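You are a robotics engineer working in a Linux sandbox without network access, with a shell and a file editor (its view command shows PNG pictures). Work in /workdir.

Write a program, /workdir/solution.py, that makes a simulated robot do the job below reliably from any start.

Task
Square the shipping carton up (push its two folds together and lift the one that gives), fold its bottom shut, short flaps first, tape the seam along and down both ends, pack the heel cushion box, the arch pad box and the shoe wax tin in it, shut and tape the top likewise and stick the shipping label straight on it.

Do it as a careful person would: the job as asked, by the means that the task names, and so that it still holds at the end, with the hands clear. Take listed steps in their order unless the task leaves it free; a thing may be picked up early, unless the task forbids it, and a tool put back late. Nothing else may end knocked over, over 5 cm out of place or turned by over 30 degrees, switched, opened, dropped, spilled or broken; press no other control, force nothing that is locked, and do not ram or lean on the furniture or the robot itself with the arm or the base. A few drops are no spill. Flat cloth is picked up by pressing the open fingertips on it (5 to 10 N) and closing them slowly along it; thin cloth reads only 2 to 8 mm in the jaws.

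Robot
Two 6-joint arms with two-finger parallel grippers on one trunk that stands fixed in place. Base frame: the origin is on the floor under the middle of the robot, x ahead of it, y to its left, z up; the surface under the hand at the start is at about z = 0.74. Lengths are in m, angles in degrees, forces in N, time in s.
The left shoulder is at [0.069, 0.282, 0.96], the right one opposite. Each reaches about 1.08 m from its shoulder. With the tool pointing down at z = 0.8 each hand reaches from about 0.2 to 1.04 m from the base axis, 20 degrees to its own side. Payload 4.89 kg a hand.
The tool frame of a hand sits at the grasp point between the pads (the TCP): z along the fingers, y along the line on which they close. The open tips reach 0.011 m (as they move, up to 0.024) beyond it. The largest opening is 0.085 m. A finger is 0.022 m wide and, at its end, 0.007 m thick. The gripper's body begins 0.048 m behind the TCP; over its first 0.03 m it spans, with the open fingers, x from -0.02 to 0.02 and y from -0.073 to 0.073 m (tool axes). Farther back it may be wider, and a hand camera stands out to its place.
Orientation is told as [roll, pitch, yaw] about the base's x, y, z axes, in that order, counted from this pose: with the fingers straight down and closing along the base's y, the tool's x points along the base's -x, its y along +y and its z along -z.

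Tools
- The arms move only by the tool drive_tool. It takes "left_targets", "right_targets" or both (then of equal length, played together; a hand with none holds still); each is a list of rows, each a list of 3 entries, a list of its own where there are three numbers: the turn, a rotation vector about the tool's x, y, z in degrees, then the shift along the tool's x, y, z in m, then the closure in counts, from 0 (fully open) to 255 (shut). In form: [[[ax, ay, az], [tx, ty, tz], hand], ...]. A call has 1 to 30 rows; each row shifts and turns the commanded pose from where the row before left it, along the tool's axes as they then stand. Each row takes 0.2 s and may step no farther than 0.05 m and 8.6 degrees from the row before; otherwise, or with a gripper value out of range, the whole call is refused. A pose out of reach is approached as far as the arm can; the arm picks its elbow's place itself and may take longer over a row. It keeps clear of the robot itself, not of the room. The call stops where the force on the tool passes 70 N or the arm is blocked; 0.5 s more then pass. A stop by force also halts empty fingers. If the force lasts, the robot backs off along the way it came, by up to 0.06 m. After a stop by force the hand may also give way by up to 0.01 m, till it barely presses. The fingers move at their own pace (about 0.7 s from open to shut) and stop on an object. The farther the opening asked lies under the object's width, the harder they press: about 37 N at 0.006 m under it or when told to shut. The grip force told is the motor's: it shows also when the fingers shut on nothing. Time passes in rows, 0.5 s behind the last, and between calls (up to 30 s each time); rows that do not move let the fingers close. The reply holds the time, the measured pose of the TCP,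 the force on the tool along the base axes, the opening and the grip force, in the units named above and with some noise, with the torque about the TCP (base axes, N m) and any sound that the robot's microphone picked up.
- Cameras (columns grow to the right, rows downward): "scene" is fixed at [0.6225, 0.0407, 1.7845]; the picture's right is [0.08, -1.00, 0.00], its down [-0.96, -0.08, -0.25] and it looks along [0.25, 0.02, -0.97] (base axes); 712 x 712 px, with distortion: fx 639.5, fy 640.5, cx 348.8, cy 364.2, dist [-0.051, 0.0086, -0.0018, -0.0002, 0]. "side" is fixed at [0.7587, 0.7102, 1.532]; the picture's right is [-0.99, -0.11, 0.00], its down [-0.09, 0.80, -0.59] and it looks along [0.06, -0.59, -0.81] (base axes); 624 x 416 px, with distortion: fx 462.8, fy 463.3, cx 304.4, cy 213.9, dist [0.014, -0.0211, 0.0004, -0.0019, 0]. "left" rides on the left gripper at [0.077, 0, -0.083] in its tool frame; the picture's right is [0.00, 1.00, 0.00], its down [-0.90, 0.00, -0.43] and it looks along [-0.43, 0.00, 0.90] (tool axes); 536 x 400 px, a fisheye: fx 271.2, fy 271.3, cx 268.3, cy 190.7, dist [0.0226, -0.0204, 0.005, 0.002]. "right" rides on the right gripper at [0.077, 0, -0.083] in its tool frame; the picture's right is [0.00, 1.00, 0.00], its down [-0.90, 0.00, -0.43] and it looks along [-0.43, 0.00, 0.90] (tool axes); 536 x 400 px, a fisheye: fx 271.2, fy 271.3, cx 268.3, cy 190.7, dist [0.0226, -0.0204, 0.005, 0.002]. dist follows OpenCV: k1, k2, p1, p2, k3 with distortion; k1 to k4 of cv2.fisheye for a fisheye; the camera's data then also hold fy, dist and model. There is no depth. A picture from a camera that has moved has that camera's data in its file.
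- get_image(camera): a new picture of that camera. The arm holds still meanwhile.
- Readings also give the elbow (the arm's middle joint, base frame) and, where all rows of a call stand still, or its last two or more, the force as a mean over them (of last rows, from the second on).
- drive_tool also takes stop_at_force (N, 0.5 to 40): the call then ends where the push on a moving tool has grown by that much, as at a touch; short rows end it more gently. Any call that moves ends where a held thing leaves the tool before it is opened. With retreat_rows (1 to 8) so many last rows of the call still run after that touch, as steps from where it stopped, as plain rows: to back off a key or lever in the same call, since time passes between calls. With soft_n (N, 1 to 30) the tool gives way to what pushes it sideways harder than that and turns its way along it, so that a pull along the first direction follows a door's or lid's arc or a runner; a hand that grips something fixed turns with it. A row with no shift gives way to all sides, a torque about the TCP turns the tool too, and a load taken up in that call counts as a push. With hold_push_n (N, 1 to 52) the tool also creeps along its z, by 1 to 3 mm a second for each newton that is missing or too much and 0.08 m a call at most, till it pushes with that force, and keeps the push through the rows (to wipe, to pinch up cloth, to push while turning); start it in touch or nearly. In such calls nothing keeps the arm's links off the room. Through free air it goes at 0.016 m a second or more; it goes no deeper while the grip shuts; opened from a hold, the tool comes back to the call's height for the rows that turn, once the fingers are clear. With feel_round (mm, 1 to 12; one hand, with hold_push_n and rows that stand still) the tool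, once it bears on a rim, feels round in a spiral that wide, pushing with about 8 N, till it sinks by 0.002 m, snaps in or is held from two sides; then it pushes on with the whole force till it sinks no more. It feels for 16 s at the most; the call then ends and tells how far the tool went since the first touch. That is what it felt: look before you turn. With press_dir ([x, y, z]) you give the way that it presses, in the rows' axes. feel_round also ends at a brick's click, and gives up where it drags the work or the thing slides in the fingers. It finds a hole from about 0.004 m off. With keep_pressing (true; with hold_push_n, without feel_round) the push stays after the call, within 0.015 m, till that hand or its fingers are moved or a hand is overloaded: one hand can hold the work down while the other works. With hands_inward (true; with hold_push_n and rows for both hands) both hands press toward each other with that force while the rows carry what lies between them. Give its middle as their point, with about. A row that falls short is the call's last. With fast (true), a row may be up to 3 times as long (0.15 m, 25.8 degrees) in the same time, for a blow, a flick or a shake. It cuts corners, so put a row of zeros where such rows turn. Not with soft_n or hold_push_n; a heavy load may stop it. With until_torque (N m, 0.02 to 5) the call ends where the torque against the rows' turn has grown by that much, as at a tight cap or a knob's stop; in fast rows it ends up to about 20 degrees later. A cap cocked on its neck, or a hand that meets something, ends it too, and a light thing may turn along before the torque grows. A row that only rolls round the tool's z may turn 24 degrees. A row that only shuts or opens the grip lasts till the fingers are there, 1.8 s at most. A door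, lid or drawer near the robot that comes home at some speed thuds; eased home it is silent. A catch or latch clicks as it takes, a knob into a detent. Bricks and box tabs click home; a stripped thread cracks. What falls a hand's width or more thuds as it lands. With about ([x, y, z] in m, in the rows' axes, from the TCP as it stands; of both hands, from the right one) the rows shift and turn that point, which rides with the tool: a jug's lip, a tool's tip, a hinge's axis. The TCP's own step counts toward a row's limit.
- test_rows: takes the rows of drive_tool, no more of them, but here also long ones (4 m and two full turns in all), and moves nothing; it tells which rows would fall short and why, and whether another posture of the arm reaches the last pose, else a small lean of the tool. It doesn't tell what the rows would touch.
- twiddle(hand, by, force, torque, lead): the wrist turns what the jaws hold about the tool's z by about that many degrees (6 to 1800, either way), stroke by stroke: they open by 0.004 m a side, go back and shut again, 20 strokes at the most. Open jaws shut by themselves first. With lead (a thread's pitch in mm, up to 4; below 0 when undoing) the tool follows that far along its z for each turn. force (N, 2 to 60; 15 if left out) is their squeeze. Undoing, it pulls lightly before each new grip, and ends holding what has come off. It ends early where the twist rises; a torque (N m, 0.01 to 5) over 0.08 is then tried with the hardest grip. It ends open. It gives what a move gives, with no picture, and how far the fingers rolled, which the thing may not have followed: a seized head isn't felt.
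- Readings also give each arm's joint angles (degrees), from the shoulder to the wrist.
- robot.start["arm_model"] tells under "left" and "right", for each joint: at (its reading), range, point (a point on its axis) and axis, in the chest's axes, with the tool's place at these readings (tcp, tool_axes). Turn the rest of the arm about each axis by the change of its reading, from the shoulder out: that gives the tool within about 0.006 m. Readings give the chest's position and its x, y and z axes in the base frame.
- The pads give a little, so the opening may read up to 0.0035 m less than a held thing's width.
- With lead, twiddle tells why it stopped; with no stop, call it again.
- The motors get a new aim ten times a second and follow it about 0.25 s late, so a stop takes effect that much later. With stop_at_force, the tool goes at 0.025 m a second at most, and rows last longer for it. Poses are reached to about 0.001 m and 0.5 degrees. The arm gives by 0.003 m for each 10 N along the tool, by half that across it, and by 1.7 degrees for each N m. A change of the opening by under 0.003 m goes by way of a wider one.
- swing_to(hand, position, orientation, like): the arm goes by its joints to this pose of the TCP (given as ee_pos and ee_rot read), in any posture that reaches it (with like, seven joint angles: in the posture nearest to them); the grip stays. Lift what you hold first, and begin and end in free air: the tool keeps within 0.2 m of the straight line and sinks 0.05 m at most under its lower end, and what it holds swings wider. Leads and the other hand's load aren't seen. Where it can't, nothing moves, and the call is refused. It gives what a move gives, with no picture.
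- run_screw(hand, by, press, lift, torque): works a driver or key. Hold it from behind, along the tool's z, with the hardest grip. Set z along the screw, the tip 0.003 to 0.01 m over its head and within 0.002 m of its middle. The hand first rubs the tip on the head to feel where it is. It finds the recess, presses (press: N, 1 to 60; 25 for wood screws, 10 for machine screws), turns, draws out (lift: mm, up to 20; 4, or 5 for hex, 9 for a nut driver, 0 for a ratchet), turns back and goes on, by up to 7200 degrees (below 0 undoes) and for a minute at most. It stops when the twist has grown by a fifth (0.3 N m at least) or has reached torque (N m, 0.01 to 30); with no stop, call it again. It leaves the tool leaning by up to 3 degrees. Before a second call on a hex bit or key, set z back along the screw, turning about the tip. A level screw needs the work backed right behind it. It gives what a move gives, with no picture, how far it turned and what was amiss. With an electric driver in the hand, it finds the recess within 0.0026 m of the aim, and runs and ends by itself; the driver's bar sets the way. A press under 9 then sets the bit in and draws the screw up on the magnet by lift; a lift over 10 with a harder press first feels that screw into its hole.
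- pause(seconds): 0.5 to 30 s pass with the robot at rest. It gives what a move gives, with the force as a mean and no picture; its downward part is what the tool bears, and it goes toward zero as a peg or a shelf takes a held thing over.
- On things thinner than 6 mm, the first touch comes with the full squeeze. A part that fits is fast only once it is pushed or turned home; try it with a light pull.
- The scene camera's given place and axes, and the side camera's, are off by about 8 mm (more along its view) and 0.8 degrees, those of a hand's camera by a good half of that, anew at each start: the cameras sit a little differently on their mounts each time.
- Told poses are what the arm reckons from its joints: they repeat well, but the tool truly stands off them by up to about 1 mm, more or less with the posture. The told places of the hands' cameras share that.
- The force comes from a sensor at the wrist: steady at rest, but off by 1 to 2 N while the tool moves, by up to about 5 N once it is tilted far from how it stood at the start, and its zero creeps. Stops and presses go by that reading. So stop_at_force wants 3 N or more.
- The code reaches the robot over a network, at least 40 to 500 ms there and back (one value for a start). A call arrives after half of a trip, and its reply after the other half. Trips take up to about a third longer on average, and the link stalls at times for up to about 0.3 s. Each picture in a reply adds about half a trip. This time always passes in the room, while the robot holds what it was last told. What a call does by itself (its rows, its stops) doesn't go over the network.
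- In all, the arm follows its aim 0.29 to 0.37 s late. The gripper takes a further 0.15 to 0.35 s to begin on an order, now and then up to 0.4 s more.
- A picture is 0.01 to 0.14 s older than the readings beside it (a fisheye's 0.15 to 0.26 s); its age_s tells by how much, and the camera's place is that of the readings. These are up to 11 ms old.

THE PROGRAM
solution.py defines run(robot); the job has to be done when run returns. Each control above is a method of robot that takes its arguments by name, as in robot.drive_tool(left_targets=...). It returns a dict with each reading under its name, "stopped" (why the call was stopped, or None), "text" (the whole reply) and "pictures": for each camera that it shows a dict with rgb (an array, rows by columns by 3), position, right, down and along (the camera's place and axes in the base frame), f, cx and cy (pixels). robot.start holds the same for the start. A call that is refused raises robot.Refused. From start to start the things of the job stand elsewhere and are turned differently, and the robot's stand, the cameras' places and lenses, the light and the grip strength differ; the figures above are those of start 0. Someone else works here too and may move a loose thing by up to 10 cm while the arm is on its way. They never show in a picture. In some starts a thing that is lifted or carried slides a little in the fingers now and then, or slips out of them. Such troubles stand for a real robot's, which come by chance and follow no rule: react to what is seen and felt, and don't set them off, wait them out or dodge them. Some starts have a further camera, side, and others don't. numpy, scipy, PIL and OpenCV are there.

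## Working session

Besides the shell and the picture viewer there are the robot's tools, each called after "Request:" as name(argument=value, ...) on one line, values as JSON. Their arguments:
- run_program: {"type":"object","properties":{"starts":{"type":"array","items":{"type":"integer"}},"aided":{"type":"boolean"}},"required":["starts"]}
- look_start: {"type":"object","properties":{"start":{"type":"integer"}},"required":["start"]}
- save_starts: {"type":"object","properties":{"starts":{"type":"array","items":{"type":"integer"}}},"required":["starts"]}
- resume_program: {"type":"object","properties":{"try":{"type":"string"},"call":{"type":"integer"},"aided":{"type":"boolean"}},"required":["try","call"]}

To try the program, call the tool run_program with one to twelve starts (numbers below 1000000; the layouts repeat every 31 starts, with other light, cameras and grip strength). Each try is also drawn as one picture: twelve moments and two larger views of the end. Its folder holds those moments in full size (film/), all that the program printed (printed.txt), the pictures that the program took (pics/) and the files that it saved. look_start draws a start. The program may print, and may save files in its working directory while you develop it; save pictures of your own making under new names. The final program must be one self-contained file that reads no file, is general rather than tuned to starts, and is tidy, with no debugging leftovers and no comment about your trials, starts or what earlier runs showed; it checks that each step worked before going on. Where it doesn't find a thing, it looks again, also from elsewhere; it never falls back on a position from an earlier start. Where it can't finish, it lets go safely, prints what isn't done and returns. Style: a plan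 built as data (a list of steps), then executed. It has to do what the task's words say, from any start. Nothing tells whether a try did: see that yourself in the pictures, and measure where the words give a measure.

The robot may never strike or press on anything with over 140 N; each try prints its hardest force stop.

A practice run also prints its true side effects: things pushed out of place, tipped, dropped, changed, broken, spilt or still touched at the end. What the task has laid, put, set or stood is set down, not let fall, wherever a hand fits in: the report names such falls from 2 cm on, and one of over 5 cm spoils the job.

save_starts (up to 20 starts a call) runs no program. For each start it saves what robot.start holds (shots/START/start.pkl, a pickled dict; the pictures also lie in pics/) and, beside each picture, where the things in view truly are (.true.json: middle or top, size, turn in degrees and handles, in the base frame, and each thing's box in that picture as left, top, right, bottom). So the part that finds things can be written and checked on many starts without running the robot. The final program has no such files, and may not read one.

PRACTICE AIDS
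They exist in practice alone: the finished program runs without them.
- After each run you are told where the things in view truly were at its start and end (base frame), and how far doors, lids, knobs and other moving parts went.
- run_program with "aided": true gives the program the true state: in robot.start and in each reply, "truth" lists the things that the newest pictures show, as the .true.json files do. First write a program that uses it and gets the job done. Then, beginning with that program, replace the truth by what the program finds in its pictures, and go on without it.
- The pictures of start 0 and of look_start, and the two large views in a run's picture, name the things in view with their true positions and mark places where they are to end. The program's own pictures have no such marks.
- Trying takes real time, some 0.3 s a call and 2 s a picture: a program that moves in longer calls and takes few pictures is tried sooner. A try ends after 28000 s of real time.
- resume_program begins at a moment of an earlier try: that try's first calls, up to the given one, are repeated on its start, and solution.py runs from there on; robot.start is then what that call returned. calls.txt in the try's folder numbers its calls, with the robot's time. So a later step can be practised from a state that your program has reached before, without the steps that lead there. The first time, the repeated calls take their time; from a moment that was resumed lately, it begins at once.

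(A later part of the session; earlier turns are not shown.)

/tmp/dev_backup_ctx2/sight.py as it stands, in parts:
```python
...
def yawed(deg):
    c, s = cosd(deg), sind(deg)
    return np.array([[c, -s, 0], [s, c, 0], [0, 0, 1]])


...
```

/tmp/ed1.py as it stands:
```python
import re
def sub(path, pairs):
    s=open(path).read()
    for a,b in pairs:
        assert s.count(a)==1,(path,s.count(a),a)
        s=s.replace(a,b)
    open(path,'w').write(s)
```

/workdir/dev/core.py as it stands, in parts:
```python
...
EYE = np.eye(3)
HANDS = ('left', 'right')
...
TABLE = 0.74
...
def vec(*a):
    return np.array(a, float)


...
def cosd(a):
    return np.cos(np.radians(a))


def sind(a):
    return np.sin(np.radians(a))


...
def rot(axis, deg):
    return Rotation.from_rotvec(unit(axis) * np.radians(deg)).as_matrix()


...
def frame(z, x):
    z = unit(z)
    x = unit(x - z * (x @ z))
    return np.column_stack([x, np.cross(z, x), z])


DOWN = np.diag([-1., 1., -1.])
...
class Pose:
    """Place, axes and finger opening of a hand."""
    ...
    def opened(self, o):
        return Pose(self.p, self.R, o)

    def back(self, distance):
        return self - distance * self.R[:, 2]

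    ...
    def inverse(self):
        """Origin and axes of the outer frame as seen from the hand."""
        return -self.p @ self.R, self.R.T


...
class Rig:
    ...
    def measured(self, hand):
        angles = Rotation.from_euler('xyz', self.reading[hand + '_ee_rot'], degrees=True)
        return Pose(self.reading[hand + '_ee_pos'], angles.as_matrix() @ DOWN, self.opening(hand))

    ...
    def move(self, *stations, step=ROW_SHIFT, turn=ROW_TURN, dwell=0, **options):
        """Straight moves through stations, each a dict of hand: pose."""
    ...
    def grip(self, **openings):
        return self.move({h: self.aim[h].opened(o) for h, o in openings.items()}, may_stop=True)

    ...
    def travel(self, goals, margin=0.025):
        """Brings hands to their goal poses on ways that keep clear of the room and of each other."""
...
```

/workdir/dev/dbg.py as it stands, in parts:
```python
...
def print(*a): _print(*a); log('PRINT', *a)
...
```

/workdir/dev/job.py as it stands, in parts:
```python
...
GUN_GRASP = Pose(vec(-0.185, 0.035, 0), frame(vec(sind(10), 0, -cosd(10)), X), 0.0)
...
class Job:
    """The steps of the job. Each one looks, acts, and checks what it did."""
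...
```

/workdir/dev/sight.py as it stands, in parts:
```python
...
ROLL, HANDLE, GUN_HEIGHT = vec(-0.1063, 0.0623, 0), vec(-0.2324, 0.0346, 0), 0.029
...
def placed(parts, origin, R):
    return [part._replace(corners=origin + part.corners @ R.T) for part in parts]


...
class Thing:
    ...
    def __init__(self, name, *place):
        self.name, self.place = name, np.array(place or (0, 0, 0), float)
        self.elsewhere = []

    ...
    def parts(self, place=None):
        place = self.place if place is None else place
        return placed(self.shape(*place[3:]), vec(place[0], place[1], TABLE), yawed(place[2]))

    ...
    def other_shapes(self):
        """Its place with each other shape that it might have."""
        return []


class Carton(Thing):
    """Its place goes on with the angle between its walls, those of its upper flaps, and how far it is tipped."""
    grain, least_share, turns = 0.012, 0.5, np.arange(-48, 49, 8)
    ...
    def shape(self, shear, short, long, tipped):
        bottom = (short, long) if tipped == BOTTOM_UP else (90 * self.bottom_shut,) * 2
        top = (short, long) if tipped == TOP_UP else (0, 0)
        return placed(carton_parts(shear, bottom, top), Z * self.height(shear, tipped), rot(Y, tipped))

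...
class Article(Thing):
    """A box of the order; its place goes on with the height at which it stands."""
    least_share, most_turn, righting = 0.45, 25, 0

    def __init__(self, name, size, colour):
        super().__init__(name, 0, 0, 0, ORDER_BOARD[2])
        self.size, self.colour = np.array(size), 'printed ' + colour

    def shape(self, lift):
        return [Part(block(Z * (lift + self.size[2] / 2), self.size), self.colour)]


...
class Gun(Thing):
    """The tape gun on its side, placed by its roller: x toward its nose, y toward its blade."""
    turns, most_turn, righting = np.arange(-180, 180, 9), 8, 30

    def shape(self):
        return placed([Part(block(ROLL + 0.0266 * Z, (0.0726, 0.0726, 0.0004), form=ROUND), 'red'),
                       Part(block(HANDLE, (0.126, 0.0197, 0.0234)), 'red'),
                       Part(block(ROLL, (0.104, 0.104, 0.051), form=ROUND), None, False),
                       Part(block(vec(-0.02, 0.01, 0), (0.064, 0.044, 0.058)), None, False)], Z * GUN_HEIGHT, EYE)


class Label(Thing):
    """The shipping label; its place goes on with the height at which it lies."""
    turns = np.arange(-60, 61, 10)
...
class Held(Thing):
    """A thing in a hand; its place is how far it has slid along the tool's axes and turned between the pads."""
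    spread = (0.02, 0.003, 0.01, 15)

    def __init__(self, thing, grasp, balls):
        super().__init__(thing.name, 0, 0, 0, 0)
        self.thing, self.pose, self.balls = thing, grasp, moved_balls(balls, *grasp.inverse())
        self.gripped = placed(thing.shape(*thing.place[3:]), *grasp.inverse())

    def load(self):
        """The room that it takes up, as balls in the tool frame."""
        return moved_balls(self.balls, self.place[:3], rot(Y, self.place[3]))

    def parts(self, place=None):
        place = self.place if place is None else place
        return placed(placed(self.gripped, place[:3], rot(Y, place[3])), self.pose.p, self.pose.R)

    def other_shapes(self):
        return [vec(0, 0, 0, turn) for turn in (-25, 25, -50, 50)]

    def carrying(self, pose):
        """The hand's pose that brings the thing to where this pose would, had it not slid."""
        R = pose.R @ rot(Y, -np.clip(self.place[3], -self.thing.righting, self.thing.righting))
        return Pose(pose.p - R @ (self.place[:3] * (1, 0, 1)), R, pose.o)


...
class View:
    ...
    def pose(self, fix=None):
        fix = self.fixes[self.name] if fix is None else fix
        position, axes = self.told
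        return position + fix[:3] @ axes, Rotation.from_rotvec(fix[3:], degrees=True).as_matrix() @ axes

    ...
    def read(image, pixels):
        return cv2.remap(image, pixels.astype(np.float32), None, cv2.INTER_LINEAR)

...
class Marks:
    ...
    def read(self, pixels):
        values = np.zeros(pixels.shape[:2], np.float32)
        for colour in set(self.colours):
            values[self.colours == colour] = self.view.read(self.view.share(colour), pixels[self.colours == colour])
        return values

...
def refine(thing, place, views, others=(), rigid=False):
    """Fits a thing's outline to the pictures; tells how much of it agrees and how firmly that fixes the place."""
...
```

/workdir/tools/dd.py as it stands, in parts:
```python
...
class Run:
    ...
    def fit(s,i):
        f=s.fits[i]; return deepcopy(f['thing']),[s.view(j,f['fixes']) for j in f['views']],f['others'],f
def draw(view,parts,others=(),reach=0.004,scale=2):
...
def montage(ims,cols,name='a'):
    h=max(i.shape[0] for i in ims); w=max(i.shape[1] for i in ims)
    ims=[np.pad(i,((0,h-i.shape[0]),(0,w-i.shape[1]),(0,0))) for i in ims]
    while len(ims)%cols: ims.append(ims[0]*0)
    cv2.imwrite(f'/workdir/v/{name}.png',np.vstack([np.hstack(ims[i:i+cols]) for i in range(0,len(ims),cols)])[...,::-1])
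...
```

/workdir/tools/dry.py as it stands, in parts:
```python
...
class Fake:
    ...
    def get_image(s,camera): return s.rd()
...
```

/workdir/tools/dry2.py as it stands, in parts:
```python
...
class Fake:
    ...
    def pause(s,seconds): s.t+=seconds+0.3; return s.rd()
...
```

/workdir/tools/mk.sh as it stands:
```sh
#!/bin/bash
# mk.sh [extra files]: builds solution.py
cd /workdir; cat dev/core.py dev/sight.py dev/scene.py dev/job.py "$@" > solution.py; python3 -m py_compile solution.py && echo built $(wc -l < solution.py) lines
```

```bash
cd /workdir; cut -c1-165 runs/031_start22/log.txt | sed -n '/== step 8/,$p' | grep -v "^PRINT" | head -42; echo; cut -c1-165 runs/031_start3/log.txt | sed -n '/== step 8/,$p' | head -24
```

```text
== step 8 tape the bottom after call 117 rss 328
118 235.3 take:1442/tr/ap[21] |r 920 -356 848 F0.5 0.8 0.6 o55.1 T-0.14 0.06 0.02 g0
   loc#20 tape gun 943.8 -159.2 93.1 | sh 0.85 fm 20 n 113 fits 1 cpu 0.1 | err 1.9 -1.2 0.1
122 238.4 take:1444[2] |r 919 -352 808 F1.0 0.3 0.5 o55.1 T-0.05 0.13 0.03 g0
123 240.9 take:1445[1] |r 918 -346 769 F0.8 -0.2 0.6 o55.1 T0.02 0.11 0.02 g0
124 243.2 take:1446/gr[1] |r 919 -346 769 F0.5 -0.3 1.1 o22.0 T-0.05 0.08 -0.04 g24
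125 244.8 take:1456[4] |r 909 -346 838 F1.2 1.1 -3.2 o22.0 T-0.37 0.03 0.00 g24
   HELD#21 tape gun 6.1 -0.1 16.0 -12.1 share 0.97 firm 12 seen 29
FAILURE the tape gun has slid in the fingers [('tape', 1538), ('take_gun', 1510), ('take', 1457), ('check_hold', 1477), ('require', 1908), ('require', 26)]
129 249.2 free_hands:1716[4] |r 910 -352 897 F-0.4 0.8 -3.8 o22.0
130 251.9 put_back:1498/tr[8] |l 621 421 1079 F0.4 -0.4 0.3 o85.3 |r 910 -357 891 F1.2 0.2 -4.1 o22.0
   HELD#22 tape gun 6.5 -0.1 20.3 -12.9 share 0.94 firm 13 seen 31
133 255.3 put_back:1500[5] |r 920 -360 805 F1.6 -0.4 -2.5 o22.0
134 257.8 set_down:1485[8] |r 920 -360 773 F0.9 -1.3 0.1 o22.0
136 260.6 free_hands:1716[4] |r 921 -376 829 F1.6 1.3 -3.4 o22.0
137 262.3 put_back:1498/tr[3] |l 621 421 1079 F0.7 -0.3 0.2 o85.3 |r 910 -360 894 F0.1 0.2 -3.7 o22.0
   HELD#23 tape gun 6.1 -0.2 22.4 -12.7 share 0.94 firm 13 seen 31
140 265.7 put_back:1500[5] |r 919 -360 807 F1.7 0.6 -1.3 o22.0
141 267.0 set_down:1485[8] |r 920 -361 806 F0.9 1.0 -3.0 o22.0 STOP in row 3 (right hand): the force on the tool changed
142 269.5 set_down:1485[8] |r 919 -360 776 F0.5 0.2 -0.9 o22.0
144 272.4 free_hands:1716[4] |r 920 -375 832 F1.1 0.0 -3.8 o22.0
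145 274.0 put_back:1498/tr[3] |l 620 420 1080 F0.7 -0.3 0.4 o85.3 |r 910 -359 897 F1.0 0.6 -3.9 o22.0
   HELD#24 tape gun 6.7 0.1 23.1 -12.8 share 0.91 firm 13 seen 32
148 277.4 put_back:1500[5] |r 920 -361 809 F1.2 0.2 -0.1 o22.0
149 278.7 set_down:1485[8] |r 919 -361 807 F0.0 -0.3 -3.0 o22.0 STOP in row 3 (right hand): the force on the tool changed
150 281.2 set_down:1485[8] |r 920 -361 776 F1.1 -0.3 -1.0 o22.0
152 284.0 free_hands:1716[4] |r 920 -376 832 F0.9 0.7 -3.8 o22.0
153 285.7 put_back:1498/tr[3] |l 620 420 1080 F0.3 -0.4 0.4 o85.3 |r 910 -360 897 F0.7 0.4 -4.1 o22.0
   HELD#25 tape gun 6.8 0.2 22.5 -13.0 share 0.88 firm 13 seen 33
156 289.2 put_back:1500[5] |r 920 -361 808 F0.6 1.0 -1.0 o22.0
157 290.4 set_down:1485[8] |r 920 -361 806 F1.6 0.8 -2.7 o22.0 STOP in row 3 (right hand): the force on the tool changed
158 292.9 set_down:1485[8] |r 919 -361 776 F1.1 0.7 -0.7 o22.0
160 295.7 free_hands:1716[4] |r 920 -376 832 F0.9 0.9 -4.0 o22.0
161 297.4 put_back:1498/tr[3] |l 620 420 1080 F0.8 -0.3 0.2 o85.3 |r 909 -360 898 F2.0 -0.4 -3.9 o22.0
   HELD#26 tape gun 6.7 -0.2 23.2 -13.0 share 0.91 firm 13 seen 32
164 300.8 put_back:1500[5] |r 920 -361 809 F0.1 -0.9 -0.3 o22.0
165 302.1 set_down:1485[8] |r 919 -361 806 F1.0 1.0 -2.4 o22.0 STOP in row 3 (right hand): the force on the tool changed
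166 304.6 set_down:1485[8] |r 920 -362 777 F0.7 -0.4 -0.8 o22.0
168 307.4 free_hands:1716[4] |r 921 -376 833 F1.1 -0.3 -4.0 o22.0
169 309.1 put_back:1498/tr[3] |l 620 420 1081 F0.7 -0.5 0.1 o85.3 |r 910 -360 898 F0.7 0.3 -4.2 o22.0
   HELD#27 tape gun 7.0 -0.2 23.8 -12.6 share 0.94 firm 13 seen 31
172 312.4 put_back:1500[5] |r 920 -362 810 F0.9 -0.4 -2.0 o22.0

== step 8 tape the bottom after call 102 rss 324
103 199.1 take:1442/tr/ap[19] |r 904 -510 847 F0.1 -0.1 0.4 o55.3 T0.01 0.03 0.01 g0
   loc#18 tape gun 940.8 -314.6 89.8 | sh 0.97 fm 28 n 109 fits 1 cpu 0.1 | err 1.3 -2.1 -0.2
107 201.8 take:1444[2] |r 905 -505 807 F-0.1 0.5 0.6 o55.3 T-0.08 -0.02 0.01 g0
108 204.1 take:1445[1] |r 906 -498 768 F-0.3 0.6 0.8 o55.3 T-0.09 -0.04 0.01 g0
109 205.7 take:1446/gr[1] |r 906 -498 769 F0.0 1.3 1.5 o22.0 T-0.26 -0.05 0.03 g38
110 207.3 take:1456[4] |r 895 -498 839 F0.0 0.9 -5.0 o22.0 T-0.38 -0.06 0.00 g38
   HELD#19 tape gun -1.4 2.5 -10.1 -7.2 share 1.00 firm 6 seen 19
113 210.2 tape:1539/tr/ap[4] |l 676 -24 1057 F0.8 0.0 0.0 o84.8
   loc#20 carton 724.6 -65.2 49.6 88.3 88.2 46.7 90.0 | sh 0.81 fm 106 n 432 fits 1 cpu 0.1 | err 1.6 -0.2 -0.3 -0.3 -0.3 -2.2 bbf=46 fbf=52 lbf=89 lw=89 rbf=88 z881
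117 214.4 tape:1541[9] |l 675 -24 952 F2.5 -1.9 14.4 o66.8
118 220.8 tape:1545/tr[27] |r 892 -195 1062 F0.9 -1.8 -5.6 o22.0 T0.34 -0.05 0.28 g38
   HELD#21 tape gun -1.3 1.0 -11.2 -8.6 share 1.00 firm 1 seen 19
FAILURE the tape gun has slid in the fingers [('tape', 1546), ('check_hold', 1477), ('require', 1908), ('require', 26)]
PRINT Trouble while trying to tape the bottom: the tape gun has slid in the fingers.
122 224.9 free_hands:1716[4] |l 666 -15 994 F0.9 0.5 1.5 o64.7 STOP in row 4 (left hand): the held thing left the tool; 
123 225.8 free_hands:1716[1] |l 664 -14 1003 F1.0 0.2 0.1 o64.7 |r 893 -196 1062 F1.1 -0.9 -4.6 o22.0
124 232.6 put_back:1498/tr[28] |l 620 420 1080 F-0.2 0.4 -0.1 o84.8 |r 895 -495 869 F-0.9 -0.3 -3.1 o22.0
   HELD#22 tape gun -1.1 2.7 -11.1 -7.5 share 1.00 firm 7 seen 19
127 235.7 put_back:1500[5] |r 906 -496 779 F-0.6 -0.2 -3.1 o22.0
128 237.4 set_down:1485[8] |r 906 -496 768 F-0.5 -0.7 -2.3 o22.0 STOP in row 5 (right hand): the force on the tool changed
129 238.7 set_down:1485[6] |r 906 -496 768 F-0.5 0.0 -1.9 o22.0 STOP in row 3 (right hand): the force on the tool changed
130 240.2 set_down:1492/gr[1] |r 906 -496 768 F-0.3 0.0 0.7 o55.6
131 241.4 put_back:1505[2] |r 905 -520 844 F0.3 0.4 0.2 o55.6
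```

```bash
cd /workdir; grep -ho " g[0-9]*" runs/031_start2/log.txt | sort | uniq -c | tr '\n' ' '; echo; cat > /tmp/h.py <<'EOF'
exec(open('/workdir/tools/dd.py').read())
ims=[]
for run in ('031_start0','031_start2','031_start3','031_start22'):
  R=Run(run); n=0
  for i,f in enumerate(R.fits):
    if isinstance(f['thing'],Held) and 'gun' in f['thing'].name and n<6:
        n+=1; th,views,o,f=R.fit(i); t=f['truth']['red tape gun']
        out='%s %d'%(run[4:],i)
        for sp in ((0.02,0.003,0.01,15),(0.02,0.003,0.002,15),(0.01,0.001,0.001,15)):
            Held.spread=sp; r=refine(th,np.zeros(4),views); out+=' | %s %.1f sh %.2f'%(r.place[:3]*1000,r.place[3],r.share)
        # true centre in the tool frame against the nominal one
        o_,Q=GUN_GRASP.inverse(); nominal=o_+Q@vec(-0.1425,0.0515,0); true=(np.array(t['centre'])-th.pose.p)@th.pose.R
        print(out,'| true',(true-nominal)*1000,'tilt',t['tilt'])
        if i in(26,24,21) and len(ims)<3: Held.spread=(0.02,0.003,0.01,15); ims.append(draw(views[0],th.parts(refine(th,np.zeros(4),views).place),scale=0.9))
montage(ims,3)
EOF
python3 /tmp/h.py
```

```text
     12  g       6  g0       2  g39      34  g40 
start0 24 | [-0.5 -0.1  2.2] 1.6 sh 1.00 | [-0.5 -0.1  2.1] 1.6 sh 1.00 | [-0.4 -0.1  1.6] 1.5 sh 1.00 | true [ 1.6 -1.7  0.1] tilt 0
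start0 26 | [ -0.4   2.  -10.7] -9.2 sh 0.95 | [-1.2  2.  -3.2] -10.0 sh 0.35 | [0.3 1.5 0. ] -0.7 sh 0.90 | true [ 1.6 -1.1  0.4] tilt 92
start0 27 | [-0.4  1.  -9.2] -7.7 sh 1.00 | [-1.   1.  -3.2] -7.3 sh 0.50 | [0.4 0.7 1.6] 1.3 sh 0.94 | true [ 2.3 -1.2  0.1] tilt 9
start0 31 | [-0.6  1.  -0.6] 0.1 sh 0.89 | [-0.3  0.9  1.7] 2.0 sh 0.94 | [-0.4  1.   0.3] 0.9 sh 0.89 | true [ 2.2 -0.9 -0.4] tilt 0
start0 33 | [ -0.4   3.  -10.3] -8.1 sh 1.00 | [-1.4  2.6 -3.2] -6.5 sh 0.59 | [ 0.7  1.6 -0.1] 0.6 sh 0.90 | true [ 1.9 -1.1  0.1] tilt 90
start0 34 | [0.  1.  0.7] 1.3 sh 0.94 | [0.  1.  0.7] 1.2 sh 0.94 | [0.  1.  0.5] 1.1 sh 0.94 | true [ 2.2 -0.6 -0.4] tilt 8
start2 19 | [ 0.6 -0.6 -0.6] 0.2 sh 0.95 | [ 0.6 -0.6 -0.2] 0.4 sh 0.95 | [ 0.6 -0.6 -0.1] 0.5 sh 0.95 | true [ 1.3 -0.8  0.1] tilt 0
start2 21 | [ 0.4  1.6 -4.9] -3.5 sh 1.00 | [ 0.6  1.5 -3.2] -2.4 sh 0.95 | [0.4 1.3 0.1] -0.1 sh 0.95 | true [ 1.9 -0.5  0.3] tilt 91
start2 22 | [ 0.6 -1.   0.7] -0.6 sh 0.95 | [ 0.6 -1.   0.2] -1.0 sh 0.95 | [ 0.6 -1.   0. ] -1.1 sh 0.95 | true [ 1.5 -0.7  0.9] tilt 2
start2 47 | [-0.2 -0.3 -0.8] -0.0 sh 0.95 | [-0.3 -0.5 -0.1] 0.3 sh 0.95 | [-0.2 -0.4 -0.1] 0.4 sh 0.95 | true [ 0.5 -0.5  0.5] tilt 0
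start2 49 | [-0.6  1.2 -7.4] -5.8 sh 1.00 | [-0.6  1.   0.7] 0.1 sh 0.96 | [-0.6  1.   0.2] -0.3 sh 0.96 | true [ 0.4 -0.6  1. ] tilt 91
start2 50 | [-0.8 -0.8  0.8] 2.8 sh 1.00 | [-0.8 -0.8  0.6] 2.7 sh 1.00 | [-0.8 -0.8  0.5] 2.6 sh 1.00 | true [-0.1 -1.1 -1.4] tilt 8
start3 19 | [ -1.4   2.5 -10.1] -7.2 sh 1.00 | [-1.   1.8  1.6] 1.6 sh 0.86 | [-1.   1.6  1.1] 1.3 sh 0.91 | true [-0.2 -1.1  0.5] tilt 0
start3 21 | [ -1.5   0.9 -11.1] -8.7 sh 1.00 | [-1.1  0.5  2.4] 1.9 sh 1.00 | [-1.1  0.5  1.6] 1.6 sh 1.00 | true [-0.  -1.2  0.5] tilt 83
start3 22 | [ -1.2   2.7 -10.9] -7.4 sh 1.00 | [-1.2  1.6  1.1] 1.3 sh 0.83 | [-0.9  1.6  0.2] 0.8 sh 0.95 | true [ 0.1 -1.1  0.1] tilt 8
start3 25 | [-0.8  2.3 -9. ] -6.6 sh 1.00 | [-0.8  2.1 -3.2] -4.2 sh 0.76 | [-0.6  1.6 -1.6] -3.8 sh 0.71 | true [ 1.1 -1.   0.3] tilt 0
start3 27 | [ 0.5 -0.4  0.3] -3.9 sh 0.95 | [ 0.5 -0.4 -0. ] -4.1 sh 0.95 | [ 0.6 -0.3 -0. ] -4.1 sh 0.95 | true [ 1.4 -0.5  2.5] tilt 87
start3 28 | [ 1.3  1.6 -6. ] -8.2 sh 1.00 | [ 1.4  1.7 -3.2] -7.3 sh 0.95 | [ 1.4  1.6 -1.6] -6.6 sh 0.90 | true [ 2.6 -1.   2.9] tilt 0
start22 21 | [ 6.1 -0.1 16. ] -12.1 sh 0.97 | [7.3 1.2 1.7] -21.4 sh 0.95 | [7.4 1.2 0.7] -21.9 sh 0.95 | true [ 4.1 -1.1 16. ] tilt 23
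start22 22 | [ 6.4 -0.2 16. ] -12.4 sh 0.76 | [8.2 1.1 0.2] -24.0 sh 0.91 | [8.2 1.1 0.1] -24.0 sh 0.95 | true [ 4.1 -0.5 18.8] tilt 13
start22 23 | [7.6 0.8 3.7] -24.0 sh 0.88 | [8.1 1.  0.2] -24.0 sh 0.87 | [8.1 1.  0.1] -24.0 sh 0.91 | true [ 3.4 -0.6 19.2] tilt 14
start22 24 | [8.1 1.  4.7] -24.0 sh 0.88 | [8.7 1.3 0.9] -24.0 sh 0.83 | [8.8 1.3 0.3] -24.0 sh 0.78 | true [ 4.1 -1.  20.5] tilt 14
start22 25 | [ 6.9  0.  16. ] -11.9 sh 0.72 | [8.6 1.3 0.8] -24.0 sh 0.87 | [8.7 1.3 0.4] -24.0 sh 0.83 | true [ 3.8 -0.7 19.5] tilt 14
start22 26 | [8.  0.8 5. ] -24.0 sh 0.88 | [8.3 1.1 2.1] -24.0 sh 0.91 | [8.7 1.1 0.3] -24.0 sh 0.74 | true [ 4.  -1.2 20.4] tilt 14
```

View /workdir/v/a.png

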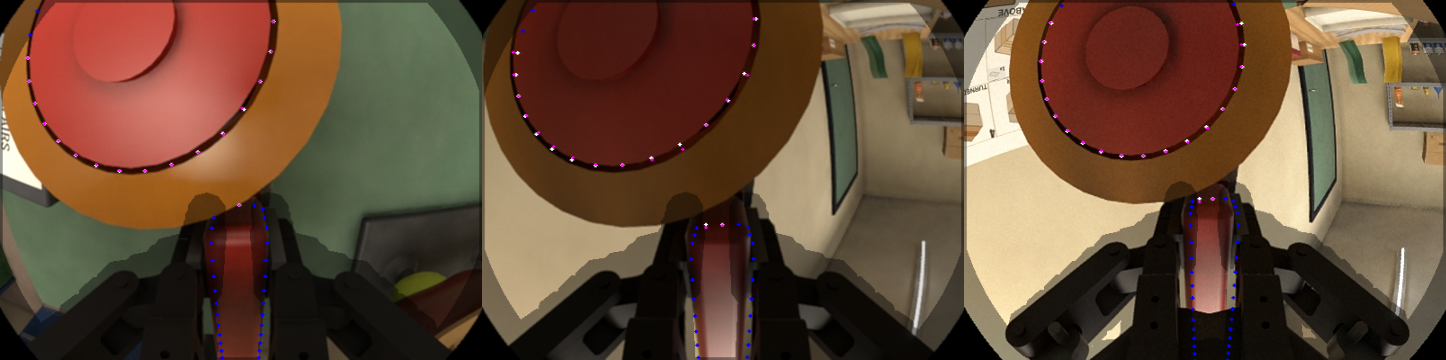

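```bash
cd /workdir; cat > /tmp/e.py <<'EOF'
exec(open('/tmp/ed1.py').read().split('\nsub(')[0])
sub('dev/sight.py',[("""        \"\"\"Its place with each other shape that it might have.\"\"\"
        return []
""","""        \"\"\"Its place with each other shape that it might have.\"\"\"
        return []

    def shape_in_hand(self):
        return self.shape(*self.place[3:])
"""),
("    least_share, most_turn, righting = 0.45, 25, 0\n","    least_share, play, most_turn, righting = 0.45, (0.02, 0.003, 0.01, 15), 25, 0\n"),
("    turns, most_turn, righting = np.arange(-180, 180, 9), 8, 30\n","    turns, play, most_turn, righting = np.arange(-180, 180, 9), (0.01, 0.001, 0.001, 20), 8, 30\n"),
("""(0.064, 0.044, 0.058)), None, False)], Z * GUN_HEIGHT, EYE)
""","""(0.064, 0.044, 0.058)), None, False)], Z * GUN_HEIGHT, EYE)

    def shape_in_hand(self):
        return self.shape()[:1]
"""),
("    spread = (0.02, 0.003, 0.01, 15)\n\n    def __init__(self, thing, grasp, balls):","\n    def __init__(self, thing, grasp, balls):"),
("        self.gripped = placed(thing.shape(*thing.place[3:]), *grasp.inverse())","        self.gripped, self.spread = placed(thing.shape_in_hand(), *grasp.inverse()), thing.play"),
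])
EOF
python3 /tmp/e.py; cat > dev/e13.py <<'EOF'


def run(robot):
    job = Job(robot); rig = job.rig
    rig.move({h: rig.aim[h].opened(0) for h in HANDS}, dwell=5, may_stop=True)
    g = rig.reading['right_grip_force']; print('grip', rig.reading['left_grip_force'], g)
    if g > 31: return
    rig.travel({'right': Pose(vec(0.75, -0.35, 1.05), DOWN, 0.055)})
    def truth():
        for cam in ('right', 'scene'):
            for t in robot.get_image(camera=cam)['truth']:
                if t['name'] == 'red tape gun': return t
    def look():
        rig.pause(); return truth()
    for x, lean, pitch in ((-0.185, 10, 0), (-0.173, 10, 0), (-0.176, 35, 0), (-0.185, 10, 45), (-0.173, 10, 30)):
        t = look(); Q = yawed(t['yaw']); o = np.array(t['centre']) - Q @ vec(-0.1425, 0.0515, 0); o[2] = TABLE + GUN_HEIGHT
        G = Pose(vec(x, 0.035, 0), frame(vec(sind(lean), 0, -cosd(lean)), X), 0.0); P = G.placed(o, Q)
        def pitched(a, up=0.0):
            e = vec(0.011, 0, -GUN_HEIGHT); R = rot(Y, a)
            return G.placed(e - R @ e, R).placed(o + Z * up, Q)
        rig.move({'right': P.opened(0.055).back(0.09) + Z * 0.02}); rig.move({'right': P.opened(0.055).back(0.04)}, {'right': P.opened(0.055)}, step=0.015, stop_at_force=15)
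        rig.grip(right=0.0)
        def state():
            t = look(); m = rig.measured('right'); a, B = G.inverse(); d = (np.array(t['centre']) - m.p) @ m.R - (a + B @ vec(-0.1425, 0.0515, 0))
            return '%s tilt %s' % ((d * 1000).round(1), t['tilt'])
        out = [state()]
        arc = [{'right': pitched(a)} for a in np.linspace(0, pitch, 7)]
        rig.move(*arc, {'right': pitched(pitch, 0.015)}, {'right': pitched(pitch, 0.06)}, step=0.025, may_stop=True); out.append(state())
        rig.move({'right': pitched(pitch, 0.15)}, {'right': pitched(pitch, 0.06)}, may_stop=True); rig.pause(3); out.append(state())
        rig.move(*arc[::-1], step=0.012, may_stop=True); rig.grip(right=0.055); rig.move({'right': rig.aim['right'].back(0.09)})
        print(x, lean, pitch, *out, sep=' | ')
EOF
tools/mk.sh dev/e13.py
```

```text
built 1834 lines
```

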